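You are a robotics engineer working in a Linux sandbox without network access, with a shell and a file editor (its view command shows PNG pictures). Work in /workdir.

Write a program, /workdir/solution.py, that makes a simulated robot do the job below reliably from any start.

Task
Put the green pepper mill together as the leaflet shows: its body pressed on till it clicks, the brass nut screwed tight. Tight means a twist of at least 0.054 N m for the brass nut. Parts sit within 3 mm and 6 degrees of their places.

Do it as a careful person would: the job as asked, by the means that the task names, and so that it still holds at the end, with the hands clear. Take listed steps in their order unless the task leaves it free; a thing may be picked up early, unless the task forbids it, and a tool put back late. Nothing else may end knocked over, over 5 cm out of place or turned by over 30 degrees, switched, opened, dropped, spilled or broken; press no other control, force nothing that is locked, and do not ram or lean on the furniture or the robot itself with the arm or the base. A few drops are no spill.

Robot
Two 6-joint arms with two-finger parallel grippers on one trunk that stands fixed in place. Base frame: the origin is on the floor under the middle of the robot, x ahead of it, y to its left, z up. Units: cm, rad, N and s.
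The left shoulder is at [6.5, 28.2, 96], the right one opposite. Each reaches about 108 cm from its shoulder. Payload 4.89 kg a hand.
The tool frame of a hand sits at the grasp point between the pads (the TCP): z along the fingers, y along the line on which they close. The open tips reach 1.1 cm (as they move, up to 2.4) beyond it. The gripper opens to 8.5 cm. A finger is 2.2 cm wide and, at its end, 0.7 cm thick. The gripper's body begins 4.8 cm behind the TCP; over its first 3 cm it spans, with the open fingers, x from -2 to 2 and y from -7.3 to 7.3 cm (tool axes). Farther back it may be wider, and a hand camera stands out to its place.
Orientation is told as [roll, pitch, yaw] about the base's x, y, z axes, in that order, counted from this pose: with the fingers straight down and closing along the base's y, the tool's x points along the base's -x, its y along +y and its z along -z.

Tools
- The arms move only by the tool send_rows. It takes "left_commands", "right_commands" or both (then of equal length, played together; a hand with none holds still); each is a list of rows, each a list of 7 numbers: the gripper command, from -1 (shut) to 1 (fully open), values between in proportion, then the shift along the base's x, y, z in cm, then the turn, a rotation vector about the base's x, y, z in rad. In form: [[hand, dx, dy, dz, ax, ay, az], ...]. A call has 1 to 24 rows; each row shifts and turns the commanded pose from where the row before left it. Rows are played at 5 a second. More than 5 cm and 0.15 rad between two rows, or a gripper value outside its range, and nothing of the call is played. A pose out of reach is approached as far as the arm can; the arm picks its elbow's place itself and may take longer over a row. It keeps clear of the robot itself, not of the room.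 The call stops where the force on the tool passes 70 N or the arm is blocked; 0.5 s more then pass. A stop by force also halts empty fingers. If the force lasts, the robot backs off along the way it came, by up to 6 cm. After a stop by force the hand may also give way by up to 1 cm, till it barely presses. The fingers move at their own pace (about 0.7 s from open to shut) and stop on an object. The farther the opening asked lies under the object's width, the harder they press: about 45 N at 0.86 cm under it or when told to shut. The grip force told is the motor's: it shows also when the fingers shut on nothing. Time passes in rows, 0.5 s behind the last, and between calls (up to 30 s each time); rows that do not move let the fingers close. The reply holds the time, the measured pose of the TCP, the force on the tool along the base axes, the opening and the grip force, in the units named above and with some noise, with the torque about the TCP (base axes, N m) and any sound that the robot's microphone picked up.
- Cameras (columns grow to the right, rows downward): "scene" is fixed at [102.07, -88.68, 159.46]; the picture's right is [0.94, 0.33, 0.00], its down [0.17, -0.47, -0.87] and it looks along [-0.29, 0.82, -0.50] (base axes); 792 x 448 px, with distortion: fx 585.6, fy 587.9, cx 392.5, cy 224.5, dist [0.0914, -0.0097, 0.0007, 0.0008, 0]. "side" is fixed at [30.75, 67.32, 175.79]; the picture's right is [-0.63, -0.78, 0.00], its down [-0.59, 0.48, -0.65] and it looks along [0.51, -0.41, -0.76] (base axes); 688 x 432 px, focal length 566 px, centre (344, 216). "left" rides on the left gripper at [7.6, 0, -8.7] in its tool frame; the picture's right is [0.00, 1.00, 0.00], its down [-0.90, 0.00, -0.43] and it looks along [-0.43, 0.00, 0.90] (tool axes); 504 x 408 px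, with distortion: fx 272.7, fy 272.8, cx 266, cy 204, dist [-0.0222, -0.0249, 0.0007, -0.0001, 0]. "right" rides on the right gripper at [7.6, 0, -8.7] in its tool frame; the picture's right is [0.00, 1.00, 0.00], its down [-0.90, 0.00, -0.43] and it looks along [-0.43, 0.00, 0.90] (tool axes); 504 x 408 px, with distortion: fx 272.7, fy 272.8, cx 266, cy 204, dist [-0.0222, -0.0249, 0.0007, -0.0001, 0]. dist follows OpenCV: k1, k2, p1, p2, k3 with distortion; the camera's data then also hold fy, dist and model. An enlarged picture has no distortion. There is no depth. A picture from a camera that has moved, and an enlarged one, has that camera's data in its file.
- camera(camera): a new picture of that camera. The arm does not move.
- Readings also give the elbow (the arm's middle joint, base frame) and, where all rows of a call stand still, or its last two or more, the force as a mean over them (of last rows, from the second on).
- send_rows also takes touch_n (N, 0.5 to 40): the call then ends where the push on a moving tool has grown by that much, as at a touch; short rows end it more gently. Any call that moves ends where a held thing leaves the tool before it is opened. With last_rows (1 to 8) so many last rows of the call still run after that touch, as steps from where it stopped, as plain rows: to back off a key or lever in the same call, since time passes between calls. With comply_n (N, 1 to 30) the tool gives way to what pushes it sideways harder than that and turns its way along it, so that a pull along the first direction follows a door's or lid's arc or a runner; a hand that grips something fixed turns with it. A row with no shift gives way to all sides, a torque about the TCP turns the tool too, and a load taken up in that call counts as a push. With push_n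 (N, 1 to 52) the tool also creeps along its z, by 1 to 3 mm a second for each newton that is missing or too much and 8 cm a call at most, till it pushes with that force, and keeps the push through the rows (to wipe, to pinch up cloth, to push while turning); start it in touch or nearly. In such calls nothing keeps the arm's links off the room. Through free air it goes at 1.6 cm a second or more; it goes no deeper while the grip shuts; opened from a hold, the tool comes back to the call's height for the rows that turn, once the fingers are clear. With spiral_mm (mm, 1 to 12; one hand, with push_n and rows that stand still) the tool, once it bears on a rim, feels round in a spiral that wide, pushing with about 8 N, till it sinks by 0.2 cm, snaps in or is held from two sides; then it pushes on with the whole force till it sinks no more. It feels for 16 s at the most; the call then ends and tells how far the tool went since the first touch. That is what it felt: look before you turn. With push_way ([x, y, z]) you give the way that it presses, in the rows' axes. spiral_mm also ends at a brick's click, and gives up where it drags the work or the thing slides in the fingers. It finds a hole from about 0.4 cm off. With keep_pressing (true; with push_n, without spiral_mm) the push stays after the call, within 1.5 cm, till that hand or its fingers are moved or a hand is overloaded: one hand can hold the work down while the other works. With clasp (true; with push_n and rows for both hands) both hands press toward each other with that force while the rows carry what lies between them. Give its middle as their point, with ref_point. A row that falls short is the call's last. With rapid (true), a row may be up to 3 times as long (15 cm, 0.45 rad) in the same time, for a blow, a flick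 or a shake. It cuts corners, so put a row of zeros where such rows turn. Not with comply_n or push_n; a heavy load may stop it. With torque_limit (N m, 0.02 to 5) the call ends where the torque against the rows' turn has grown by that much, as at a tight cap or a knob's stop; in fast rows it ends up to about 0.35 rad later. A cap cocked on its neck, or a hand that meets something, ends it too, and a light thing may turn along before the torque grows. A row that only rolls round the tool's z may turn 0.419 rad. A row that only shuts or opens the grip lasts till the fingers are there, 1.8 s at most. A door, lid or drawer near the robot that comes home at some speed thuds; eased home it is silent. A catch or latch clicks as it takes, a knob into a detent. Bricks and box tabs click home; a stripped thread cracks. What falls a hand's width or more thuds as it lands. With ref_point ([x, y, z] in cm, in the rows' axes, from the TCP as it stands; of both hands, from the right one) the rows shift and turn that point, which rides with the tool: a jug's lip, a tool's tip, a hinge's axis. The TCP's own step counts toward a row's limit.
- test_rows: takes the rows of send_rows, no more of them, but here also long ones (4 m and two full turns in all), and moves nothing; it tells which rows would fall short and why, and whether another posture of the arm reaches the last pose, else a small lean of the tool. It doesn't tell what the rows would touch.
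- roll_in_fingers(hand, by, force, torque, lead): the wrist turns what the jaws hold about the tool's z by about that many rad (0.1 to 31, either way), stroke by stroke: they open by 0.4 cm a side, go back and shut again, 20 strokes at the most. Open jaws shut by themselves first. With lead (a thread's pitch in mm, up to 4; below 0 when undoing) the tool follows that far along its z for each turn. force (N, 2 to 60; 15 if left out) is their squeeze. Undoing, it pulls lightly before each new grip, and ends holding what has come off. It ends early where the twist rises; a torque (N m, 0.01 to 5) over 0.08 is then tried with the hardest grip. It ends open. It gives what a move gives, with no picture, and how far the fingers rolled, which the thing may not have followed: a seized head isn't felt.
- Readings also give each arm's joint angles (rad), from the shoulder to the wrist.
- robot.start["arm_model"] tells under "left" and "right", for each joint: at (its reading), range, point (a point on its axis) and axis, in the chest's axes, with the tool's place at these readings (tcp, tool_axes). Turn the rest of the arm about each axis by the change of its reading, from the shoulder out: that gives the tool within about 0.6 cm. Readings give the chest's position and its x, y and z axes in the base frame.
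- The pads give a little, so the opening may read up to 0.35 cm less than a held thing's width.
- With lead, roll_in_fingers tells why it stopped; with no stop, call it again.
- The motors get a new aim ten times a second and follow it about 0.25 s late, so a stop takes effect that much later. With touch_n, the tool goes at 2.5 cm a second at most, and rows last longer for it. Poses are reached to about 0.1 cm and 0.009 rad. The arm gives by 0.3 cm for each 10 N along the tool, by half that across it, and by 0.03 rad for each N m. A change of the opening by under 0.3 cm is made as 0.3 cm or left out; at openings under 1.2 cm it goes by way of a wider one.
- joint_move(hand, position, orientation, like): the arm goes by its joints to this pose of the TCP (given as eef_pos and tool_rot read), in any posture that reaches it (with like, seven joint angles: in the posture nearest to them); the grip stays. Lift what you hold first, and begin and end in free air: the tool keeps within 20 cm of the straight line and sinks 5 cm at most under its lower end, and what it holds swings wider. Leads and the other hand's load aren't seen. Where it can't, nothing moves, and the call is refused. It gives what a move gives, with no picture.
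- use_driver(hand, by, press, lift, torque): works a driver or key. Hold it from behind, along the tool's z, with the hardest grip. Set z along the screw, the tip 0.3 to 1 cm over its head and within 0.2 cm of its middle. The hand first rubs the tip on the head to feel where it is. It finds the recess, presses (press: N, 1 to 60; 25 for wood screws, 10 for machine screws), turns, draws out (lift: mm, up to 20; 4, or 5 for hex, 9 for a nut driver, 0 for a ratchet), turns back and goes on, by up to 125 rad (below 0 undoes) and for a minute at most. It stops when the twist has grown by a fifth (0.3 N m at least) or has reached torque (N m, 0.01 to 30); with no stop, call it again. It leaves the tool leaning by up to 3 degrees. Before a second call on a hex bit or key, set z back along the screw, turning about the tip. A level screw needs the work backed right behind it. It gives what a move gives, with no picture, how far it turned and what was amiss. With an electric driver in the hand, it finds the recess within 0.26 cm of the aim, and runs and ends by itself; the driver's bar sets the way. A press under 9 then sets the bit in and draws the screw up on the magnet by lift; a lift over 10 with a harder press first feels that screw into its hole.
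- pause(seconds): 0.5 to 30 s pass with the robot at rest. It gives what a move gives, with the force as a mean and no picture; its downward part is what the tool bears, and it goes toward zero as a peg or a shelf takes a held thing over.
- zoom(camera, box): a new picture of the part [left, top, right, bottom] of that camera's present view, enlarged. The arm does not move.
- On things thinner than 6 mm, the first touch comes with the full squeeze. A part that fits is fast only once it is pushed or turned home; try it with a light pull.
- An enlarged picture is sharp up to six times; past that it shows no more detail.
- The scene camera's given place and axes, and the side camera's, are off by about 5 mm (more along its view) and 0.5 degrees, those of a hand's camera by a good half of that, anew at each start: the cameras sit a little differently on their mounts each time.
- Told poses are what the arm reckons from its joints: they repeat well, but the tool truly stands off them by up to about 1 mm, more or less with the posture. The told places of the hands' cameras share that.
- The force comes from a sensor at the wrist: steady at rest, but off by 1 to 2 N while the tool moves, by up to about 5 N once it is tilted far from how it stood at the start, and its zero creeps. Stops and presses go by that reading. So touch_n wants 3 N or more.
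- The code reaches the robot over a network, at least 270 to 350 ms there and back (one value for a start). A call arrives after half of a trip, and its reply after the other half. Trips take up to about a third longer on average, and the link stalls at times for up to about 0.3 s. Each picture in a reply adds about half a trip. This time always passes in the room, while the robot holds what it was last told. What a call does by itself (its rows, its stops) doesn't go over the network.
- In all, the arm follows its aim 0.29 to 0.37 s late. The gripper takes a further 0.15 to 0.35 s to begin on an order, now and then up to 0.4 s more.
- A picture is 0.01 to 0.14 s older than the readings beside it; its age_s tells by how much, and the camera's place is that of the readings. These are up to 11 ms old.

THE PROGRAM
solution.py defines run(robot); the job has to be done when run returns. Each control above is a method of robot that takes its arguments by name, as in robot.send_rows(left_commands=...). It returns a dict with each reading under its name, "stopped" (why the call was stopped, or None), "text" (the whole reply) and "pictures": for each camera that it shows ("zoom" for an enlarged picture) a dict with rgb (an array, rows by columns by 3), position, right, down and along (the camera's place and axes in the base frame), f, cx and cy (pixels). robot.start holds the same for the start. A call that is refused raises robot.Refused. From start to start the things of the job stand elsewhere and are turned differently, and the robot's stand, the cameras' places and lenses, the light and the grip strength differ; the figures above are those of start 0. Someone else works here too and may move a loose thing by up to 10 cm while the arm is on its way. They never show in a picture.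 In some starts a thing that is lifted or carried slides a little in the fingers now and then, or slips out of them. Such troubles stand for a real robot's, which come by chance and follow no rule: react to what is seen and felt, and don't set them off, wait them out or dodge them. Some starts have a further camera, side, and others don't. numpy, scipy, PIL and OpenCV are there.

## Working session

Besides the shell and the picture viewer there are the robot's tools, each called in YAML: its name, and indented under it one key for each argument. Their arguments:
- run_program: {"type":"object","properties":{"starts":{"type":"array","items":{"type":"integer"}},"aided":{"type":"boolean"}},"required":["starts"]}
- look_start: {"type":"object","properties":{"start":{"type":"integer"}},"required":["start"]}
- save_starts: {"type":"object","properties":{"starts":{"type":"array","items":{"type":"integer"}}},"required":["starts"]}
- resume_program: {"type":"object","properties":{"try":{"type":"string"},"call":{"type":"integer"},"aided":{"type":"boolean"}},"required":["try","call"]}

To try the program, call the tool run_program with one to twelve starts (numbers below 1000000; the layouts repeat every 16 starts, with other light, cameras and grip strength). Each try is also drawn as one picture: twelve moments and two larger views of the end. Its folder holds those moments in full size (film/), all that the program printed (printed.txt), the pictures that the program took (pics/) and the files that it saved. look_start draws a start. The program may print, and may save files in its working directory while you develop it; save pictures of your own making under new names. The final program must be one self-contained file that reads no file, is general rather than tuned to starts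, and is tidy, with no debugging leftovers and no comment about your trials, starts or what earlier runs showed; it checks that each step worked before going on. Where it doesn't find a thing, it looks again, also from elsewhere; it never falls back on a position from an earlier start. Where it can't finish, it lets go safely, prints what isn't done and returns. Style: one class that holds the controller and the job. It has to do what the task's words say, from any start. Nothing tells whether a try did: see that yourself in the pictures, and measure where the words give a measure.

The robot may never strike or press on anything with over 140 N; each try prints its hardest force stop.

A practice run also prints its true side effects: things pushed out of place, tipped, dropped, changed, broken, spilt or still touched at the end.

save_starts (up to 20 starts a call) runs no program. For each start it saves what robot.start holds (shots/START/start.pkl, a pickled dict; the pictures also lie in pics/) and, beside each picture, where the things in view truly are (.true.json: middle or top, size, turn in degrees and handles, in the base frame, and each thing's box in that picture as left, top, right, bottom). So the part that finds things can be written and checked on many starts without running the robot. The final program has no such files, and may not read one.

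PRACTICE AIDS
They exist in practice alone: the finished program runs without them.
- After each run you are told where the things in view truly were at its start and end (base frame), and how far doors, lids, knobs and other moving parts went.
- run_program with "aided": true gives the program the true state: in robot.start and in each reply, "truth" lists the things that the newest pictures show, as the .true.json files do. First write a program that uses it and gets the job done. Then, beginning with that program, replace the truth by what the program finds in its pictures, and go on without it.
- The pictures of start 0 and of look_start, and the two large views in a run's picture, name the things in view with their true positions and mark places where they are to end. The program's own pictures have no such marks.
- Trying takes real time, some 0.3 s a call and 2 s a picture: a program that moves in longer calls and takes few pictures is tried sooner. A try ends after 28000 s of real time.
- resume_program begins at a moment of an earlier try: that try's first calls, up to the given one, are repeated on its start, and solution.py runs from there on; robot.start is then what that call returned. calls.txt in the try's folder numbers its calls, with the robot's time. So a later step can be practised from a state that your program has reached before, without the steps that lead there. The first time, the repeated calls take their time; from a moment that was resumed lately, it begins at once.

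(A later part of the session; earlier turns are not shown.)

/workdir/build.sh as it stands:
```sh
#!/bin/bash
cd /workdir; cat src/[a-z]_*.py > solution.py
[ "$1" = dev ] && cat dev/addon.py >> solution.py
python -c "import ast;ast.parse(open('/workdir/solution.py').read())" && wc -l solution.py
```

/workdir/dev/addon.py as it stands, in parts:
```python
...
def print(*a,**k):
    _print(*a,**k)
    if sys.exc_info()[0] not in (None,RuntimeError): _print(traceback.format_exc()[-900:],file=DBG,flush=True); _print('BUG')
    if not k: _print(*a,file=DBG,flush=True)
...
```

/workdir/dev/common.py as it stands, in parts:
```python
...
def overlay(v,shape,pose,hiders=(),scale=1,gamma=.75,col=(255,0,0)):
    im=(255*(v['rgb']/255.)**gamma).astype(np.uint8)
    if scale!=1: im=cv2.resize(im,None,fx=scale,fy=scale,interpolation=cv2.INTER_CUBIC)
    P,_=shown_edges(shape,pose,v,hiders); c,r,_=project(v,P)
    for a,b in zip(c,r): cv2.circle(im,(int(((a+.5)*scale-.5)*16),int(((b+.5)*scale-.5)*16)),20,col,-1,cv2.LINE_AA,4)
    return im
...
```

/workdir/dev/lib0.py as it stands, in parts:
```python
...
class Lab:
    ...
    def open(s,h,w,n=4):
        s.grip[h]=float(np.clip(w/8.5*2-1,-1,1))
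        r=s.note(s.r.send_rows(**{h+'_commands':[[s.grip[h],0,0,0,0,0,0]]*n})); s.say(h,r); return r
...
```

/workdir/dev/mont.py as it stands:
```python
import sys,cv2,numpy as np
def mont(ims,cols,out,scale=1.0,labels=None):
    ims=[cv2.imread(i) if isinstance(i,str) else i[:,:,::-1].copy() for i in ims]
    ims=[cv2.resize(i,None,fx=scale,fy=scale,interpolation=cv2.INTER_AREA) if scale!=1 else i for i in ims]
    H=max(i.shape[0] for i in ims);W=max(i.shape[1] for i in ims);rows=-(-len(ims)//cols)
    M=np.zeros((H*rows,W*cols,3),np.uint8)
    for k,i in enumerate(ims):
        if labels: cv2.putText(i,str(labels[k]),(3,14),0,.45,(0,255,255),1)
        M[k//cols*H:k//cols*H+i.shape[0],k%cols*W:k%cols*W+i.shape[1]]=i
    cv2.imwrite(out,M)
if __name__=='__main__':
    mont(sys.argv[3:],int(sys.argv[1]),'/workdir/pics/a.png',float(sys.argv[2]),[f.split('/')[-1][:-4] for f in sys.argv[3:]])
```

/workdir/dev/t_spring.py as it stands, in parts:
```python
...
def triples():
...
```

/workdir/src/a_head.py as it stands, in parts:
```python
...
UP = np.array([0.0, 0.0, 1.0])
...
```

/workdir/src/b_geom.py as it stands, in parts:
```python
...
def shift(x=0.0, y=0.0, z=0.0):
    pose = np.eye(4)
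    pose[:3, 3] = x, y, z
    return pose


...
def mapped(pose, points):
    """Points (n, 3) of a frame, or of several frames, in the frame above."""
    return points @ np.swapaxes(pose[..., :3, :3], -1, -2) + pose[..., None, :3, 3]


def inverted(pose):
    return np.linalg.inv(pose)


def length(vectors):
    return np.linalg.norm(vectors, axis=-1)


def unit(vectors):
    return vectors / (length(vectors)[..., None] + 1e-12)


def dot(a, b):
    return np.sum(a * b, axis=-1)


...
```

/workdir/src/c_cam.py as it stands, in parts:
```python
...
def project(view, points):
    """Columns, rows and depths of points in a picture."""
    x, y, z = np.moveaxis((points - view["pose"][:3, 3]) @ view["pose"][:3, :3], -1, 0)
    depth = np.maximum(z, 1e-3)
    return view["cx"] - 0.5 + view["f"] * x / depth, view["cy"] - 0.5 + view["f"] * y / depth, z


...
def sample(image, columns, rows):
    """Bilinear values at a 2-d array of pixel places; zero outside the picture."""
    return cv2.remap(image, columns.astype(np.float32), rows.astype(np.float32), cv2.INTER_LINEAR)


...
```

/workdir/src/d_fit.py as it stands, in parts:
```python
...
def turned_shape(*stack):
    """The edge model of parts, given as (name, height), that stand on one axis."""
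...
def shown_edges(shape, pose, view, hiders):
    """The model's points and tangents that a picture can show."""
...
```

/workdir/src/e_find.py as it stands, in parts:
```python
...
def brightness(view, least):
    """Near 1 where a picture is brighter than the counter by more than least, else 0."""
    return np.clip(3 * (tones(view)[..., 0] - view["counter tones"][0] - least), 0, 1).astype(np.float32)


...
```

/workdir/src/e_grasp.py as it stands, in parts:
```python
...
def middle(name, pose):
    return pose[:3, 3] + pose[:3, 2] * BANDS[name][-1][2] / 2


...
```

```bash
cd /workdir; cat src/i_steps*; cat dev/addon.py; cat dev/opt.py; cat dev/d.sh
```

```text
    # ------------------------------------------------------------ handling

    def pick(self, hand, name, hold):
        """Take a loose part with the tool at hold in the part's frame, and lift it."""
        self.park(OTHER[hand])
        self.set_opening(hand, WIDTH[name] + SLACK)
        ready, views, gone = hold @ shift(z=-BACK_OFF), [], f"the {name} isn't where it was"
        self.go_to_see(hand, {name: self.things[name]}, self.things[name] @ ready, (18, 24), self.things[name] @ hold)
        require(self.track(hand, name, views, 0.6), gone)
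        self.go(hand, self.things[name] @ ready)
        require(self.track(hand, name, views, 0.3), gone)
        self.slide(hand, self.things[name] @ ready)
        require(self.slide(hand, self.things[name] @ hold, 0.5, touch_n=6), f"the hand met something on its way to the {name}")
        require(self.track(hand, name, views, 0.1), gone)
        self.slide(hand, self.things[name] @ hold)
        self.set_opening(hand, 0.0)
        if abs(self.opening(hand) - WIDTH[name]) > 0.45:
            raise RuntimeError(f"the fingers didn't get the {name}")
        held = inverted(self.tool(hand)) @ self.things[name]
        self.held[hand] = name, shift(y=-middle(name, held)[1]) @ held
        self.learn_hold(hand)
        self.lift(hand)

    def lift(self, hand):
        """Raise the held part clear of the counter or of the mill."""
        name, held = self.held[hand]
        pose = self.tool(hand) @ held
        clear = SEAT[name] + rise_at_mill(name) if self.is_on_mill(name, pose) else 4 + RADIUS[name] * (lean(pose) > 45)
        self.slide(hand, shift(z=max(self.level + clear - pose[2, 3], 0)) @ self.tool(hand))

    def lower(self, hand, goal, stages):
        """Lower the held part to a pose, in stages (height, step), until it touches; gives how far above it stopped."""
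        def move(height, step):
            return self.slide(hand, shift(z=height) @ goal @ inverted(self.held[hand][1]), step, touch_n=4)

        for count, stage in enumerate(stage for stage in stages if stage[0] < self.height_over(hand, goal) - 0.2):
            if not count or stage == stages[-1]:
                self.check_hold(hand)
                move(self.height_over(hand, goal), 0.2)
            if not move(*stage):
                break
        return self.height_over(hand, goal)

    def height_over(self, hand, goal):
        return (self.tool(hand) @ self.held[hand][1])[2, 3] - goal[2, 3]

    def feel_for_hole(self, hand, goal):
        """Press the held part lightly down the hole's chamfer, or else feel round for it; gives the height left."""
        for search in ({}, {"spiral_mm": 4 if self.held[hand][0] == "shaft" else 2}):
            if 0.3 < self.height_over(hand, goal) < 1.5:
                self.send(hand, np.zeros((8, 6)), push_n=7, push_way=[0, 0, -1], **search)
        return max(self.height_over(hand, goal), 0.0)

    def release(self, hand):
        """Open the fingers and draw the hand back."""
        name, held = self.held.pop(hand)
        self.things[name] = self.tool(hand) @ held
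        self.set_opening(hand, WIDTH[name] + SLACK)
        self.slide(hand, self.tool(hand) @ shift(z=-BACK_OFF))

    def put_down(self, hand, goal):
        """Set the held part on the counter."""
        self.check_hold(hand)
        name, held = self.held[hand]
        risk, above = self.best_placing(hand, name, inverted(held), shift(z=0.7) @ goal, self.things, False)
        if risk >= RISKY:
            raise RuntimeError(f"the {name} can't be set down there")
        goal = shift(z=-0.7) @ above
        self.go(hand, shift(z=4) @ goal @ inverted(held))
        short = self.lower(hand, goal, [(1.5, 0.5), (-1.0, 0.12)])
        if name == "shaft" and short > 0 and not is_lying(goal):
            short = self.feel_for_hole(hand, goal)
        if abs(short) > (0.45 if name == "shaft" else 0.95):
            raise RuntimeError(f"the {name} didn't come to rest where it should")
        self.release(hand)
        self.things[name] = goal
        require(self.track(hand, name, [], 0.3), f"the {name} didn't stay where it was put")

    def put_on(self, hand):
        """Lower the held part to its seat on the mill."""
        self.check_hold(hand)
        name, held = self.held[hand]
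        risk, seat = self.best_placing(hand, name, inverted(held), self.things["foot"] @ shift(z=SEAT[name]), self.things, True)
        if risk >= RISKY:
            raise RuntimeError(f"the {name} can't be put on as it is held")
        yaw, rise = heading(seat), rise_at_mill(name)

        def goal(ahead=0.0, aside=0.0, twist=0.0):
            return (shift(*self.things["foot"][:3, 3]) @ turn("z", yaw) @ shift(ahead, aside, SEAT[name])
                    @ turn("z", twist))

        self.locate_mill(hand, shift(z=rise) @ seat @ inverted(held))
        if name == "shaft" and self.site_risk(shift(*self.things["foot"][:3, 3])) > self.planned_risk + RISKY:
            raise RuntimeError("the foot stands badly now")
        self.go(hand, shift(z=rise) @ goal() @ inverted(held))
        stages = [(rise, 0.5), (rise - 2, 0.5), (max(rise - 5, 1.5), 0.15), (1.5, 0.5), (-0.35, 0.12)]
        for offset in TWISTS if name == "top" else NUDGES:
            short = self.lower(hand, goal(*offset), stages)
            if name in ("shaft", "ring", "body", "guide") and short > 0:
                short = self.feel_for_hole(hand, goal())
            if short < -0.28:
                raise RuntimeError(f"there is no seat under the {name}")
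            if short < (1.0 if name == "spring" else 0.3):
                return self.release(hand)
            self.slide(hand, shift(z=0.5) @ self.tool(hand))
        raise RuntimeError(f"the {name} stays {short:.1f} cm above its seat")

    def is_seated(self, hand, name):
        """Look whether a part that was let go on the mill sits in its place; it counts as built if so."""
        seat = shift(*self.things["foot"][:3, 3]) @ turn("z", heading(self.things[name])) @ shift(z=SEAT[name])
        pose, support = self.fit_part(name, seat, [self.look(hand, outline_of({name: seat}))], 0.1, tipping=0.02 if name == "shaft" else 0.06)
        if support < 0.65 * SURE[name] or lean(pose) > 5 or length(middle(name, pose) - middle(name, seat)) > 0.4:
            return False
        self.built.append(name)
        if name == "shaft":
            self.things["foot"] = seat @ shift(z=-SEAT[name])
        self.things[name] = self.things["foot"] @ shift(z=SEAT[name])
        return True

    # ------------------------------------------------------------- the job

    def place_foot(self):
        """Leave the foot where it stands if the mill can be built there, or else move it to a better site."""
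        best = (self.site_risk(self.things["foot"]) - 3, None, None, None)
        for spot in self.free_spots("foot", 16):
            risk, hand, hold = self.best_way("foot", self.things, shift(*spot), on_mill=False)
            if hand:
                best = min(best, (risk + self.site_risk(shift(*spot)), hand, hold, shift(*spot)), key=lambda way: way[0])
        _, hand, hold, site = best
        if hand:
            self.pick(hand, "foot", hold)
            self.put_down(hand, site)
        self.built, self.planned_risk = ["foot"], self.site_risk(shift(*self.things["foot"][:3, 3]))

    def make_way(self, name):
        """Move or turn a part, or else a neighbour of it or of the mill, so that it can be brought to its seat."""
        def remoteness(part):
            gaps = [length(middle(part, self.things[part]) - middle(other, self.things[other])) for other in (name, "foot")]
            return min(gaps[0], gaps[1] + 3)

        best = (np.inf,)
        for rank, part in enumerate(sorted(without(self.things, "rack", *self.built), key=remoteness)[:4]):
            if best[0] > RISKY:
                cost, *move = self.best_move(part, name)
                best = min(best, (cost + 4 * rank, part, *move), key=lambda way: way[0])
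        if np.isinf(best[0]):
            raise RuntimeError(f"no hand can get at the {name}")
        _, part, hand, hold, goal = best
        self.pick(hand, part, hold)
        self.put_down(hand, goal)

    def add(self, name):
        """Bring a part to its seat on the mill."""
        if self.is_on_mill(name, self.things[name]):
            hand = max(SIDE, key=lambda hand: self.tool(hand)[0, 3])
            self.locate_mill(hand, self.tool(hand))
            if self.is_seated(hand, name):
                return
        elif name == "shaft" and self.site_risk(shift(*self.things["foot"][:3, 3])) > self.planned_risk + 10:
            self.place_foot()
        for moves_left in (3, 2, 1, 0):
            _, hand, hold = self.best_way(name, self.things, self.things["foot"] @ shift(z=SEAT[name]))
            if hand:
                break
            require(moves_left, f"the {name} can't be brought to the mill")
            self.make_way(name)
        self.pick(hand, name, hold)
        try:
            self.put_on(hand)
        except RuntimeError as trouble:
            if hand not in self.held:
                raise
            print(f"Trouble: {trouble}.")
            self.lift(hand)
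            self.put_on(hand)
        require(self.is_seated(hand, name), f"the {name} doesn't sit right")

    def press_body(self):
        """Press on the body's rim with two fingertips until it clicks."""
        site = shift(*self.things["foot"][:3, 3])
        _, hand, pose = self.best_press(site, self.things)
        require(hand, "no hand can press the body")
        self.park(OTHER[hand])
        self.set_opening(hand, PRESS_OPENING)
        self.locate_mill(hand, shift(z=PRESS_RISE) @ pose)
        pose = shift(*self.things["foot"][:3, 3]) @ inverted(site) @ pose
        self.go(hand, shift(z=PRESS_RISE) @ pose)
        self.slide(hand, shift(z=0.7) @ pose, 0.5, touch_n=5)
        self.slide(hand, shift(z=-0.5) @ pose, 0.12, touch_n=4)
        on_rim = -0.45 < self.tool(hand)[2, 3] - pose[2, 3] < 0.6
        clicked = on_rim and any(self.push(hand, force) for force in (32, 42))
        self.slide(hand, shift(z=PRESS_RISE) @ pose)
        require(clicked, "the body didn't click")

    def push(self, hand, force):
        self.send(hand, np.zeros((12, 6)), push_n=force, push_way=[0, 0, -1])
        return "snap" in self.reading["text"]

    def tighten(self):
        """Hold the top with one hand and screw the nut down with the other."""
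        site = shift(*self.things["foot"][:3, 3])
        _, hand, over, hold = self.best_pair(site, self.things)
        require(hand, "the two hands can't both reach the mill")
        over, hold, holder = shift(z=-SEAT["nut"]) @ inverted(site) @ over, inverted(site) @ hold, OTHER[hand]
        self.park(hand)
        self.set_opening(holder, FULL_OPENING - 1)
        self.locate_mill(holder, site @ hold @ shift(z=-BACK_OFF))
        hold = shift(*self.things["foot"][:3, 3]) @ hold
        self.go(holder, hold @ shift(z=-BACK_OFF))
        require(self.slide(holder, hold, 0.5, touch_n=6), "the hand met something on its way to the top")
        self.set_opening(holder, 0.0)
        if abs(self.opening(holder) - WIDTH["top"]) > 0.45:
            raise RuntimeError("the fingers didn't get the top")
        self.set_opening(hand, WIDTH["nut"] + SLACK)
        self.screw_nut(hand, over)
        self.let_go(holder)

    def find_nut(self, hand, over, heights):
        """Measure the nut's place from these heights over it, with the fingers open."""
        views, nut = [], self.things["nut"]
        for height in heights:
            self.slide(hand, shift(*nut[:3, 3] + height * UP) @ over, 0.5, touch_n=5)
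            views.append(self.look(hand, outline_of({"nut": nut})))
            nut, _ = fit(turned_shape(("nut", 0.0)), nut, views, (0.2, 0.2, 0.25, 0, 0, 0))
        self.things["nut"] = nut

    def screw_nut(self, hand, over):
        """Run the nut down, feel that it is tight, and turn the shaft back to the middle of its play in the top."""
        self.go(hand, shift(*self.things["nut"][:3, 3] + NUT_RISE * UP) @ over)
        self.find_nut(hand, over, (NUT_RISE, 0.3))
        self.slide(hand, shift(*self.things["nut"][:3, 3]) @ over)
        if not any("twist" in str(self.act("roll_in_fingers", hand=hand, by=31.0, force=15, torque=0.08, lead=PITCH)["stopped"])
                   for _ in range(6)):
            raise RuntimeError("the nut turns without getting tight")
        self.set_opening(hand, 0.0)
        if abs(self.opening(hand) - WIDTH["nut"]) > 0.45:
            raise RuntimeError("the fingers didn't get the nut")
        slack = self.twist(hand, 0.0)
        torques = (self.twist(hand, -0.06) - slack for _ in range(12))
        torque = next((torque for torque in torques if torque > 0.1), None)
        if torque is None:
            raise RuntimeError("the nut doesn't feel tight")
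        self.twist(hand, GRIP_GIVE * min(torque, 0.16) + SQUARE_PLAY)
        self.set_opening(hand, WIDTH["nut"] + SLACK)
        before = self.things["nut"][2, 3]
        self.things["nut"] = shift(z=-NUT_TRAVEL) @ self.things["nut"]
        self.find_nut(hand, over, (0.3, NUT_RISE))
        require(self.things["nut"][2, 3] < max(before, self.things["foot"][2, 3] + SEAT["nut"] + 0.1) - NUT_TRAVEL / 2,
                "the nut hasn't come down")

    def twist(self, hand, angle):
        """Turn the tool about the vertical; gives the torque on it after that."""
        count = 1 + int(abs(angle) / 0.1)
        self.send(hand, [[0, 0, 0, 0, 0, angle / count]] * count + [[0] * 6] * 4)
        return self.reading[hand + "_torque"][2]

    def let_go(self, hand):
        """Open the fingers a little, and draw the hand back."""
        self.set_opening(hand, self.opening(hand) + SLACK)
        self.slide(hand, self.tool(hand) @ shift(z=-BACK_OFF), 1.0)

    def put_away(self, hand):
        """Set the held part down: back where it was, or else on a free spot."""
        self.lift(hand)
        self.check_hold(hand)
        name, held = self.held[hand]
        places = self.resting_places(name)
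        if name in self.things and not self.is_on_mill(name, self.things[name]):
            places.append((0.0, self.things[name]))
        costs = [cost + self.best_placing(hand, name, inverted(held), shift(z=0.7) @ goal, self.things, False)[0]
                 for cost, goal in places]
        for k in np.argsort(costs)[:3]:
            try:
                return self.put_down(hand, places[k][1])
            except RuntimeError:
                if hand not in self.held:
                    return
                self.lift(hand)
        raise RuntimeError(f"the {name} can't be set down")

    def clear_hands(self):
        """Set down what is held, and take both hands away."""
        for hand in sorted(SIDE, key=lambda hand: -self.tool(hand)[2, 3]):
            if hand in self.held:
                self.put_away(hand)
            elif self.tool(hand)[2, 3] < self.level + SHAFT_TIP + 4:
                self.let_go(hand)
        for hand in SIDE:
            self.park(hand)

    def give_up(self):
        """Lower whatever is still held until it rests on something, and let go of it."""
        for hand in list(self.held):
            del self.held[hand]
            self.slide(hand, shift(z=self.level - self.tool(hand)[2, 3]) @ self.tool(hand), 0.5, touch_n=4)
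            self.let_go(hand)

    def attempt(self, step, *arguments):
        """Do a step; if it fails, clear the hands, find everything anew and try again."""
        for count in range(ATTEMPTS):
            try:
                if count:
                    self.clear_hands()
                    if step not in (self.map_counter, self.clear_hands):
                        self.take_stock("right" if count % 2 else "left")
                return step(*arguments)
            except Exception as trouble:
                print(f"Trouble: {trouble}.")
        raise RuntimeError("no attempt is left")

    def assemble(self):
        steps = [("find the parts", self.map_counter), ("place the foot", self.place_foot)]
        for name in ORDER:
            steps.append((f"put on the {name}", self.add, name))
            if name == "body":
                steps.append(("press the body home", self.press_body))
        steps.append(("tighten the nut", self.tighten))
        try:
            while steps:
                self.attempt(*steps[0][1:])
                del steps[0]
        except RuntimeError:
            print("Not done: " + ", ".join(step[0] for step in steps) + ".")
        try:
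            self.attempt(self.clear_hands)
        except RuntimeError:
            self.give_up()


def run(robot):
    MillAssembler(robot).assemble()

# ---- development add-on
import pickle, time, traceback, sys, base64
OPT={}
#OPT
np.set_printoptions(precision=2, suppress=True, linewidth=200)
TRUE_NAME={'mill foot':'foot','mill shaft':'shaft','grinding ring':'ring','mill spring':'spring','green mill body':'body','shaft guide':'guide','green mill top':'top','brass nut':'nut','shaft rack':'rack'}
LOG=[]; TRUTH={}; FITS=[]
DBG=open('dbg.txt','w')
def P(*a): print(*a,file=DBG,flush=True)
_print=print
def print(*a,**k):
    _print(*a,**k)
    if sys.exc_info()[0] not in (None,RuntimeError): _print(traceback.format_exc()[-900:],file=DBG,flush=True); _print('BUG')
    if not k: _print(*a,file=DBG,flush=True)
_fit=fit
def fit(shape,pose,views,spread,pivot=None,hiders=()):
    out=_fit(shape,pose,views,spread,pivot,hiders)
    FITS.append(out[1])
    v=views[-1]
    if 'idx' in v:
        pts=shown_edges(shape,out[0],v,hiders)[0]; c,r,_=project(v,pts)
        e=LOG[v['idx']]
        if out[1]>=e.get('support',-1)-.0: e['support']=out[1]; e['edge']=np.c_[c,r].astype(np.float32)
    return out
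class Spy:
    def __init__(s,robot): s._r=robot; s.start=robot.start; s.Refused=robot.Refused; s.n=0
    def __getattr__(s,k):
        f=getattr(s._r,k)
        def g(**a):
            r=f(**a); s.n+=1
            tr=r.get('truth')
            if tr:
                for t in (tr['things'] if isinstance(tr,dict) else tr):
                    if t['name'] in TRUE_NAME: TRUTH[TRUE_NAME[t['name']]]=dict(t,n=s.n)
            if k=='roll_in_fingers': P('      rolled',r['text'].split('fingers rolled:')[-1][:24].replace('\n',' '),r[a['hand']+'_eef_pos'])
            if 'heard' in r['text']: P('      heard',r['text'].split('heard')[1][:60].split('\n')[0])
            if r.get('stopped') and 'as much as was asked' not in r['stopped']: P('      stopped',k,r['stopped'][:150])
            return r
        return g
class Dev(MillAssembler):
    tag=''
    def T(s): return f"[{s.robot.n}|{s.reading['t']:.0f}]"
    def err(s,name,pose=None):
        t=TRUTH.get(name)
        if not t: return ''
        pose=s.things.get(name) if pose is None else pose
        if pose is None: return f"true {t['centre']}"
        return f"err{middle(name,pose)-t['centre']} lean {lean(pose):.0f}/{t.get('tilt')}"+('' if t['n']==s.robot.n else ' (old)')
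    def look(s,hand,things=None,margin=.8):
        v=super().look(hand,things,margin); v['idx']=len(LOG)
        LOG.append(dict({k:v[k] for k in ('f','cx','cy','told','pose','tool','opening','counter tones')},jpg=cv2.imencode('.png',v['rgb'])[1],hand=hand,n=s.robot.n,tag=traceback.extract_stack()[-2].name.replace('picture_of_',''),truth=dict(TRUTH),things=dict(s.things),held=dict(s.held),built=list(s.built)))
        return v
    def identify(s,hand,name,views):
        del FITS[:]; n=len(LOG); ok=super().identify(hand,name,views)
        P(s.T(),'identify',name,ok,f'#{n}+{len(LOG)-n}',np.sort(FITS)[::-1][:3],s.err(name)); return ok
    def track(s,hand,name,views,reach):
        del FITS[:]
        try: return super().track(hand,name,views,reach)
        finally: P('    track',name,f'#{len(LOG)-1}',np.array(FITS),s.err(name))
    def check_hold(s,hand):
        del FITS[:]; b=s.held[hand][1]; r=super().check_hold(hand); n,a=s.held[hand]
        P('    hold',f'#{len(LOG)-1}',np.array(FITS),'SLID' if length(middle(n,a)-middle(n,b))>.06 or length(rotation_between(a,b))>.02 else '',middle(n,a)-middle(n,b),f'{np.degrees(length(rotation_between(a,b))):.1f}',s.err(n,s.tool(hand)@a)); return r
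    def pick(s,hand,name,hold):
        t=s.things[name]@hold
        P(s.T(),'pick',name,hand,f'tilt {180-lean(hold):.0f} world {180-lean(t):.0f}',t[:3,3]); super().pick(hand,name,hold); P('    opening',s.reading[hand+'_opening'],s.reading[hand+'_grip_force'])
    def lower(s,hand,goal,careful):
        r=super().lower(hand,goal,careful); P('  ',s.T(),f'lowered, short {r:.2f}',s.reading[hand+'_wrist_force'],goal[:3,3]); return r
    def feel_for_hole(s,hand,goal):
        n=s.robot.n; r=super().feel_for_hole(hand,goal); n==s.robot.n or P('  ',s.T(),f'felt, short {r:.2f}',s.reading[hand+'_wrist_force']); return r
    def twist(s,hand,a):
        r=super().twist(hand,a); P('    twist',a,s.reading[hand+'_torque']); return r
    def find_hold(s,hand):
        del FITS[:]; b=s.held[hand][1]; r=super().find_hold(hand); n,a=s.held[hand]
        P('    FINDHOLD',f'#{len(LOG)-2}',np.array(FITS),middle(n,a)-middle(n,b),f'{np.degrees(length(rotation_between(a,b))):.1f}',s.err(n,s.tool(hand)@a)); return r
    def find_nut(s,hand,over,h):
        del FITS[:]; super().find_nut(hand,over,h); P('    nut',np.array(FITS),s.things['nut'][:3,3]-s.things['foot'][:3,3],s.err('nut'))
    def place_foot(s):
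        super().place_foot(); P('    site',s.things['foot'][:3,3],f'risk {s.planned_risk:.1f} edge {s.edge}')
    def put_on(s,hand):
        name=s.held[hand][0]; drop=OPT.get('drop',{}).pop(name,None)
        if drop:
            spot=s.free_spots(name,1)[0]; held=s.held[hand][1]; best=None
            for az in AZIMUTHS:
              for az2 in AZIMUTHS[::2]:
                pose=turn('z',az)@turn('y',np.radians(drop[0]))@turn('z',az2); pose=shift(*spot+drop[1]*UP-middle(name,pose))@pose
                t=pose@inverted(held); j=joints_for(SIDE[hand],t[None]); c=s.travel_risk(hand,j)[0]+.003*length((j[0]-joints_for(SIDE[hand],s.tool(hand)))*JOINT_LEVER)
                if best is None or c<best[0]: best=(c,t)
            s.go(hand,best[1]); del s.held[hand]; s.things.pop(name); s.set_opening(hand,WIDTH[name]+2.5); s.act('pause',seconds=2)
            raise RuntimeError('TEST DROP')
        return super().put_on(hand)
    def locate_mill(s,hand,near):
        super().locate_mill(hand,near); o=OPT.get('offset',{}).get(s.held.get(hand,[0])[0])
        if o is not None: s.things['foot']=shift(*o)@s.things['foot']
    def is_seated(s,hand,name):
        del FITS[:]; r=super().is_seated(hand,name); P('  ',s.T(),'seated',name,r,f'#{len(LOG)-1}',np.array(FITS),s.err(name)); return r
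    def attempt(s,step,*a):
        s.steps=getattr(s,'steps',0)+1
        if s.steps<=OPT.get('skip',0): return
        if s.steps>OPT.get('last',99): raise KeyboardInterrupt
        P(s.T(),'==',step.__name__,*a); r=super().attempt(step,*a)
        pickle.dump({k:v for k,v in s.__dict__.items() if k not in('robot','reading','imprint')},open(f'state{s.robot.n}.pkl','wb')); return r
def run(robot):
    spy=Spy(robot)
    if 'state' in OPT:
        state,pics=pickle.loads(base64.b64decode(OPT['state'])); spy.start=dict(robot.start,pictures={h:dict(p,rgb=np.zeros((408,504,3))) for h,p in pics.items()})
    job=Dev(spy)
    if 'state' in OPT: job.__dict__.update(state); job.steps=0; spy.n=OPT['n']
    try: job.assemble()
    except KeyboardInterrupt: pass
    except Exception: P(traceback.format_exc()); _print('CRASH')
    finally: pickle.dump(LOG,open('log.pkl','wb'))
# opt.py "dict(...)" [RUN N]: dev build with options, resuming from runs/RUN/stateN.pkl
import sys,subprocess,pickle,base64,glob,json,numpy as np
subprocess.run(['/workdir/build.sh','dev']); o=eval(sys.argv[1])
if len(sys.argv)>2:
    r,n=sys.argv[2],int(sys.argv[3]); S=pickle.load(open(f'/workdir/runs/{r}/state{n}.pkl','rb'))
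    ns=sorted(int(f.split('state')[1][:-4]) for f in glob.glob(f'/workdir/runs/{r}/state*.pkl'))
    pics={h:json.load(open(f'/workdir/runs/{r}/pics/000_{h}.json')) for h in('left','right')}
    o.update(skip=S.pop('steps',ns.index(n)+1),n=n,state=base64.b64encode(pickle.dumps((S,pics))).decode())
    if 'more' in o: o['last']=o['skip']+o['more']
s=open('/workdir/solution.py').read(); open('/workdir/solution.py','w').write(s.replace('#OPT','OPT='+repr(o)))
#!/bin/bash
# d.sh RUN from_pattern n
grep -v "identify .* True" /workdir/runs/$1/dbg.txt | sed -n "/$2/,\$p" | head -${3:-30} | sed 's/  */ /g; s/\[ /[/g; s/ \]/]/g' | cut -c1-130
```

```bash
cd /workdir; ls runs | tail -20; for r in 030_start9 030_start10 030_start13; do echo == $r; dev/d.sh $r "== add spring" 22; done; cat dev/t_spring.py; cat dev/common.py; cat /tmp/t.py
```

```text
026_start1
026_start2
026_start3
026_start4
026_start5
027_start1
027_start4
027_start5
027_start6
027_start7
027_start8
028_start4
029_start4
030_start10
030_start11
030_start12
030_start13
030_start14
030_start15
030_start9
== 030_start9
[120|215] == add spring
[120|215] pick spring right tilt 42 world 42 [72.57 3.61 93.02]
 track spring #49 [0.5 0.5] err[0.4 -1.05 -0.25] lean 0/0
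 track spring #50 [0.58 0.71] err[0.41 -0.93 -0.27] lean 0/0
 track spring #51 [0.59 0.62] err[0.41 -0.91 -0.23] lean 0/0
 opening 1.48 30.0
 hold #51 [] [0. 0. 0.] 0.0 err[0.46 -0.84 -0.23] lean 0/1
 track foot #52 [0.42 0.42] err[-0.06 -0.14 0.18] lean 0/0
 track foot #53 [0.38 0.38] err[0.03 -0.16 0.1] lean 0/0
 hold #53 [] [0. 0. 0.] 0.0 err[0.78 -0.03 -0.2] lean 0/0
 [141|254] lowered, short 15.02 [1.7, -1.2, 1.1] [65.53 -10.16 93.3]
 hold #53 [] [0. 0. 0.] 0.0 err[0.87 0.05 -0.21] lean 0/1
 hold #53 [] [0. 0. 0.] 0.0 err[0.78 0.04 -0.24] lean 0/0
 [147|272] lowered, short -0.14 [1.8, -0.8, 1.3] [65.53 -10.16 93.3]
 [150|275] seated spring True #54 [0.65] err[0.83 0.04 -0.1] lean 0/0
[150|275] == add body
[150|275] pick body left tilt 50 world 50 [74.34 20.89 96.72]
 track body #55 [0.79 0.79] err[0.11 0.07 -0.04] lean 0/0
 track body #56 [0.77 0.82] err[0.1 0.04 -0.03] lean 0/0
 track body #57 [0.75 0.78] err[0.1 0.05 -0.03] lean 0/0
 opening 4.2 29.6
 hold #59 [0.83 0.84 0.86] [0. -0. 0.] 0.1 err[0.04 -0.01 -0.09] lean 0/0
== 030_start10
[97|175] == add spring
[97|175] pick spring right tilt 42 world 42 [66.04 -18.91 93.19]
 track spring #42 [0.76 0.71] err[0.55 0.36 -0.21] lean 0/0
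 track spring #43 [0.49 0.28] err[0.55 0.36 -0.21] lean 0/0
Trouble: the spring isn't where it was.
[122|213] pick spring right tilt 42 world 42 [66.15 -18.99 93.1]
 track spring #55 [0.7 0.68] err[0.62 0.44 -0.24] lean 0/0
 track spring #56 [0.59 0.74] err[0.23 -0.16 -0.04] lean 0/0
 track spring #57 [0.69 0.8] err[0.23 -0.14 0.12] lean 0/0
 opening 1.49 37.7
 hold #57 [] [0. 0. 0.] 0.0 err[0.22 -0.07 0.14] lean 0/0
 track foot #58 [0.45 0.45] err[0.16 -0.24 0.25] lean 0/0
 track foot #59 [0.44 0.48] err[0.22 -0.13 0.14] lean 0/0
 hold #59 [] [0. 0. 0.] 0.0 err[0.26 -0.04 0.08] lean 0/0
 hold #59 [] [0. 0. 0.] 0.0 err[0.28 -0.1 0.1] lean 0/0
 [145|263] lowered, short -0.03 [-1.2, -1.0, 0.2] [64.02 -4.03 93.34]
 [148|266] seated spring True #60 [0.77] err[0.22 -0.03 0.14] lean 0/0
[148|266] == add body
[148|266] pick body left tilt 50 world 50 [79.83 13.61 96.89]
 track body #61 [0.79 0.8] err[0.02 0.01 0.2] lean 0/0
 track body #62 [0.76 0.81] err[0.1 0.02 0.17] lean 0/0
 track body #63 [0.72 0.65] err[0.11 0.02 0.17] lean 0/0
== 030_start13
[147|259] == add spring
[147|259] pick spring left tilt 42 world 42 [67.64 8.8 93.08]
 track spring #64 [0.74 0.73] err[0.62 -0.38 -0.27] lean 0/0
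 track spring #65 [0.49 0.22] err[0.62 -0.38 -0.27] lean 0/0
Trouble: the spring isn't where it was.
[173|301] pick spring left tilt 42 world 42 [67.73 8.85 92.97]
 track spring #77 [0.73 0.71] err[0.43 -0.27 -0.26] lean 0/0
 track spring #78 [0.5 0.22] err[0.43 -0.27 -0.26] lean 0/0
Trouble: the spring isn't where it was.
[199|346] pick spring left tilt 42 world 42 [67.52 8.47 93.]
 track spring #90 [0.75 0.75] err[0.71 -0.45 -0.36] lean 0/0
 track spring #91 [0.49 0.24] err[0.71 -0.45 -0.36] lean 0/0
Trouble: the spring isn't where it was.
[224|387] pick spring right tilt 42 world 42 [67.57 7.33 92.92]
 track spring #103 [0.81 0.82] err[0.35 0.55 -0.4] lean 0/0
 track spring #104 [0.67 0.67] err[0.33 0.51 -0.34] lean 0/0
 track spring #105 [0.59 0.46] err[0.34 0.51 -0.35] lean 0/0
 opening 1.36 31.2
 hold #105 [] [0. 0. 0.] 0.0 err[0.45 0.66 -0.4] lean 0/0
 track foot #106 [0.5 0.5] err[0.18 0.17 0.15] lean 0/0
 track foot #107 [0.47 0.5] err[0.19 0.19 0.08] lean 0/0
 hold #107 [] [0. 0. 0.] 0.0 err[0.67 0.27 -0.36] lean 0/0
exec(open('/workdir/dev/common.py').read())
import os
def triples():
    c='/tmp/springs.pkl'
    if os.path.exists(c): return pickle.load(open(c,'rb'))
    out=[]
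    for r in sorted(glob.glob('/workdir/runs/02[67]_start*')+glob.glob('/workdir/runs/03*_start*')):
        L=log(os.path.basename(r)); cur=[]
        for k,v in enumerate(L):
            t=v['truth'].get('spring'); ok=False
            if t and v['tag'] in('track','identify') and not v['held'] and 'spring' not in v['built'] and t['tilt']<5 and t['centre'][2]<91.5:
                c_,r_,z=project(v,np.array(t['centre'])); ok=abs(c_-252)<90 and abs(r_-204)<90 and v['f']/z>28
            if ok: cur.append(dict({a:b for a,b in v.items() if a not in('jpg',)},k=k))
            if cur and (not ok or v['tag']=='identify'): out.append((r[-11:].lstrip('/s'),cur)); cur=[]
    pickle.dump(out,open(c,'wb')); return out
import pickle,sys,time,glob
sys.path.insert(0,'/workdir/dev')
from mont import mont
for f in sorted(glob.glob('/workdir/src/[a-e]_*.py')): exec(compile(open(f).read(),f,'exec'))
np.set_printoptions(precision=2,suppress=True,linewidth=170)
def asview(p,fix=np.eye(4)):
    v=dict(p); T=np.eye(4); T[:3,:]=np.stack([p['right'],p['down'],p['along'],p['position']],-1)
    T[:3,:3]=Rotation.from_matrix(T[:3,:3]).as_matrix()
    v['told']=T; v['pose']=T@fix
    if 'tool' not in v:
        v['hand']=h=p['cam']
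        if h in SIDE: P,R,o=p['arm_'+h]; t=np.eye(4); t[:3,:3]=R; t[:3,3]=P; v['tool']=t; v['opening']=o
    if p.get('dist') is not None:
        K=np.array([[p['f'],0,p['cx']-.5],[0,p.get('fy',p['f']),p['cy']-.5],[0,0,1]]); K2=K.copy(); K2[1,1]=p['f']
        v['rgb']=cv2.undistort(p['rgb'],K,np.array(p['dist']),None,K2)
    return v
def load(r): return [asview(p) for p in pickle.load(open(f'/workdir/runs/{r}/log.pkl','rb'))]
def overlay(v,shape,pose,hiders=(),scale=1,gamma=.75,col=(255,0,0)):
    im=(255*(v['rgb']/255.)**gamma).astype(np.uint8)
    if scale!=1: im=cv2.resize(im,None,fx=scale,fy=scale,interpolation=cv2.INTER_CUBIC)
    P,_=shown_edges(shape,pose,v,hiders); c,r,_=project(v,P)
    for a,b in zip(c,r): cv2.circle(im,(int(((a+.5)*scale-.5)*16),int(((b+.5)*scale-.5)*16)),20,col,-1,cv2.LINE_AA,4)
    return im
NAME={'mill foot':'foot','mill shaft':'shaft','grinding ring':'ring','mill spring':'spring','green mill body':'body','shaft guide':'guide','green mill top':'top','brass nut':'nut','shaft rack':'rack'}
def survey(s):
    cal=pickle.load(open('/workdir/dev/cal.pkl','rb')); l=load(f'016_start{s}')
    for v in l: v['pose']=v['told']@cal[s,v['hand'],'full'][0]
    return [v for v in l if v['tag'].startswith('full')],l[-1]['truth']
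def log(r):
    L=pickle.load(open(f'/workdir/runs/{r}/log.pkl','rb'))
    for v in L:
        v['rgb']=cv2.imdecode(v['jpg'],1); v['hiders']=hand_solids(v['tool'],v['opening'])
    return L
def crop(im,c,r,half,scale=1):
    im=np.pad(im,((half,half),(half,half),(0,0))); c,r=int(np.clip(c,0,im.shape[1]-2*half)),int(np.clip(r,0,im.shape[0]-2*half)); return im[r:r+2*half,c:c+2*half]
def job_from(run,n,tools=None,openings=None):
    g=globals()
    exec(''.join(open(f).read() for f in sorted(glob.glob('/workdir/src/[f-z]_*.py'))),g)
    J=g['MillAssembler'].__new__(g['MillAssembler']); J.__dict__.update(pickle.load(open(f'/workdir/runs/{run}/state{n}.pkl','rb')))
    class R: start=pickle.load(open('/workdir/shots/0/start.pkl','rb'))
    J.robot=R; J.T=dict(HOME); J.O=dict.fromkeys(SIDE,8.5); J.tool=lambda h:J.T[h]; J.opening=lambda h:J.O[h]
    return J
def surveyed(r):
    L=log(r); V=[]
    for h,a in (('right',0),('left',6)):
        vs=L[a:a+5]; later=[v for v in L[a+6:] if v['hand']==h and v['counter tones'] is not None]
        if later:
            w=later[0]; E=inverted(w['told'])@w['pose']; ct=w['counter tones']
        else:
            E,lev,_=calibrate(vs,90); grid=level_grid(np.arange(68, 88, 0.5), np.arange(-20, 20, 0.5), 90)
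            ct=np.median(np.concatenate([x[y] for x,y in (from_above(v,tones(v),grid) for v in vs)]),0)
        for v in vs: v['pose']=v['told']@E; v['counter tones']=ct
        V+=vs
    return L,V
exec(open('/workdir/dev/t_spring.py').read())
sh=turned_shape(('spring',0.))
def closed(v,pose,gap=.4):
    size=2*int(gap/2*v['f']/length(middle('spring',pose)-v['pose'][:3,3]))+1
    w={k:x for k,x in v.items() if k!='slopes'}
    w['rgb']=cv2.morphologyEx(v['rgb'],cv2.MORPH_CLOSE,cv2.getStructuringElement(cv2.MORPH_ELLIPSE,(size,size))); return w
T=[t for t in triples() if len(t[1])>=2]; ims=[];lab=[]
for r,vs in T:
    c=np.array(vs[0]['truth']['spring']['centre']); p=shift(c[0]+.2,c[1]-.2,90); W=[closed(v,p) for v in vs]
    way=unit((c-vs[-1]['pose'][:3,3])*[1,1,0]); side=np.cross(UP,way)
    f=lambda q:f"{(middle('spring',q)-c)@way:5.2f},{(middle('spring',q)-c)@side:5.2f}"
    el=[round(np.degrees(np.arcsin(unit(v['pose'][:3,3]-c)[2]))) for v in vs]
    az=round(np.degrees(np.arccos(np.clip(unit((c-vs[0]['pose'][:3,3])*[1,1,0])@way,-1,1))))
    a=fit(sh,p,vs,(.4,.4,.1,0,0,0)); b=fit(sh,p,vs,(.4,.4,.0,0,0,0)); d=fit(sh,p,W,(.4,.4,0,0,0,0))
    print(r,vs[0]['hand'][0],el,az,'|',f(a[0]),'|',f(b[0]),'|',f(d[0]),f'{d[1]:.2f}')
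    if r in('030_start9','030_start13') and len(ims)<8: ims+=[overlay(v,sh,shift(c[0],c[1],90)) for v in vs]; lab+=[r]*len(vs)
mont(ims[:8],4,'/workdir/pics/a.png',.7,lab)
```

```bash
cd /workdir; cat > /tmp/t.py <<'EOF'
exec(open('/workdir/dev/t_spring.py').read())
sh=turned_shape(('spring',0.))
def patch(view,centre,least):
    size = 2 * int(0.2 * view["f"] / length(centre - view["pose"][:3, 3])) + 1
    return cv2.morphologyEx(brightness(view, least), cv2.MORPH_CLOSE, cv2.getStructuringElement(cv2.MORPH_ELLIPSE, (size, size)))
def fit_c(pose,views,reach,least=.2,bands=(.08,.2,.32)):
    centre=middle('spring',pose)
    steps=np.linspace(-2*reach,2*reach,25)
    trials=np.array([shift(x,y)@pose for x in steps for y in steps])
    tot=0;n=0
    for v in views:
        pts,tan=shown_edges(sh,pose,v,())
        out=unit(np.cross(pts-v['pose'][:3,3],tan)); out*=np.sign(dot(out,pts-centre))[:,None]
        b=patch(v,centre,least)
        for d in bands:
            for s in(-1,1):
                c,r,_=project(v,mapped(trials@inverted(pose),pts+s*d*out))
                tot=tot-s*sample(b,c,r).sum(1)
            n+=len(pts)
    return trials[tot.argmax()],tot.max()/n
T=[t for t in triples() if len(t[1])>=2]; ims=[];lab=[]
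for r,vs in T:
    c=np.array(vs[0]['truth']['spring']['centre']); p=shift(c[0]+.3,c[1]-.3,90)
    way=unit((c-vs[-1]['pose'][:3,3])*[1,1,0]); side=np.cross(UP,way)
    f=lambda q:f"{(middle('spring',q[0])-c)@way:5.2f},{(middle('spring',q[0])-c)@side:5.2f} ({q[1]:.2f})"
    el=[round(np.degrees(np.arcsin(unit(v['pose'][:3,3]-c)[2]))) for v in vs]
    az=round(np.degrees(np.arccos(np.clip(unit((c-vs[0]['pose'][:3,3])*[1,1,0])@way,-1,1))))
    a=fit_c(p,vs[:1],.5); b=fit_c(a[0],vs[:2],.3); d=fit_c(b[0],vs,.2); e=fit_c(b[0],vs[-1:],.3)
    print(r,vs[0]['hand'][0],el,az,'|',f(a),'|',f(b),'|',f(d),'| last',f(e))
    if len(ims)<12 and r in('030_start9','030_start13','030_start10'): 
        for v in vs[:2]: 
            w=dict(v,rgb=np.repeat(255*patch(v,c,.2)[...,None],3,2)); ims+=[overlay(v,sh,d[0]),overlay(w,sh,d[0])]; lab+=[r]*2
mont(ims[:12],4,'/workdir/pics/a.png',.6,lab)
EOF
python /tmp/t.py
```

```text
026_start0 r [48, 25, 14] 19 | -0.04, 0.05 (0.96) |  0.02, 0.08 (0.93) |  0.03, 0.11 (0.85) | last  0.10, 0.16 (0.74)
026_start2 r [53, 26, 16] 1 |  0.20, 0.11 (0.77) |  0.27, 0.13 (0.82) |  0.30, 0.11 (0.81) | last  0.67, 0.12 (0.84)
026_start3 r [68, 83, 72] 100 |  0.04, 0.30 (0.96) |  0.09, 0.30 (0.75) |  0.09, 0.30 (0.77) | last  0.19, 0.31 (0.85)
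026_start3 r [83, 31, 26, 15] 143 |  0.17,-0.19 (0.52) |  0.30,-0.12 (0.63) |  0.37,-0.10 (0.65) | last  0.91,-0.13 (0.79)
026_start4 r [62, 26, 15] 39 | -0.11,-0.19 (0.97) | -0.06,-0.21 (0.92) | -0.05,-0.18 (0.89) | last  0.32,-0.17 (0.91)
026_start5 r [63, 66, 54] 72 |  0.24, 0.07 (0.80) |  0.23, 0.02 (0.89) |  0.23, 0.02 (0.85) | last  0.20, 0.13 (0.76)
026_start5 r [69, 53, 26] 108 |  0.28,-0.12 (0.66) |  0.28,-0.12 (0.63) |  0.28,-0.12 (0.51) | last  0.55,-0.15 (0.32)
027_start1 r [30, 26, 16] 39 |  0.00, 0.05 (0.87) | -0.04, 0.01 (0.90) | -0.01,-0.01 (0.82) | last  0.39,-0.06 (0.77)
027_start4 r [47, 16, 6] 18 | -0.19,-0.17 (0.96) | -0.19,-0.17 (0.91) | -0.19,-0.17 (0.87) | last  0.13,-0.16 (0.80)
027_start5 r [63, 66, 53] 86 |  0.13, 0.04 (0.88) |  0.18, 0.04 (0.93) |  0.18, 0.04 (0.93) | last  0.18, 0.04 (0.91)
027_start5 r [66, 53, 25, 14] 110 |  0.21,-0.08 (0.79) |  0.21,-0.08 (0.83) |  0.25,-0.06 (0.69) | last  0.36,-0.11 (0.53)
027_start6 l [31, 26, 16] 40 |  0.06,-0.04 (0.73) |  0.07,-0.08 (0.73) |  0.07,-0.08 (0.70) | last  0.49,-0.08 (0.71)
027_start7 l [53, 25, 15] 1 |  0.14, 0.02 (0.95) |  0.18, 0.05 (0.91) |  0.28, 0.02 (0.81) | last  0.66, 0.02 (0.69)
027_start8 r [53, 27, 15] 0 |  0.17, 0.03 (0.94) |  0.19,-0.03 (0.90) |  0.19,-0.03 (0.86) | last  0.40, 0.02 (0.82)
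030_start10 r [30, 27] 42 |  0.38,-0.07 (0.96) |  0.24,-0.19 (0.81) |  0.24,-0.19 (0.81) | last  0.53,-0.26 (0.79)
030_start10 r [30, 27, 16] 41 |  0.38,-0.08 (0.97) |  0.30,-0.16 (0.80) |  0.29,-0.19 (0.72) | last  0.65,-0.21 (0.64)
030_start11 r [53, 25, 15] 0 | -0.05,-0.03 (0.94) | -0.01,-0.05 (0.93) | -0.01,-0.05 (0.87) | last  0.48,-0.10 (0.78)
030_start12 r [53, 25, 15] 1 | -0.14,-0.17 (1.00) | -0.11,-0.13 (0.98) | -0.11,-0.13 (0.96) | last -0.04,-0.11 (0.90)
030_start13 l [30, 25] 41 |  0.20, 0.26 (0.95) |  0.10, 0.08 (0.83) |  0.10, 0.08 (0.83) | last  0.40, 0.01 (0.88)
030_start13 l [30, 25] 40 |  0.18, 0.18 (0.88) |  0.10, 0.05 (0.81) |  0.10, 0.05 (0.81) | last  0.39,-0.03 (0.89)
030_start13 l [30, 25] 42 |  0.20, 0.26 (0.91) |  0.04, 0.04 (0.77) |  0.05, 0.07 (0.77) | last  0.46, 0.05 (0.82)
030_start13 r [54, 25, 14] 0 |  0.35,-0.05 (1.00) |  0.42,-0.07 (0.98) |  0.40,-0.04 (0.87) | last  0.80,-0.03 (0.71)
030_start13 r [53, 25, 13] 1 |  0.36, 0.03 (1.00) |  0.36, 0.03 (0.95) |  0.46, 0.01 (0.91) | last  0.67,-0.04 (0.91)
030_start14 r [30, 26, 15] 38 | -0.12,-0.07 (0.88) | -0.05,-0.07 (0.91) | -0.07,-0.09 (0.88) | last -0.02,-0.11 (0.85)
030_start15 r [30, 27, 17] 43 |  0.11, 0.27 (1.00) |  0.11, 0.27 (0.89) |  0.10, 0.23 (0.79) | last  0.50, 0.18 (0.65)
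030_start9 r [53, 26, 14] 3 |  0.28,-0.12 (1.00) |  0.35,-0.10 (0.97) |  0.45,-0.12 (0.85) | last  0.64,-0.10 (0.66)
```

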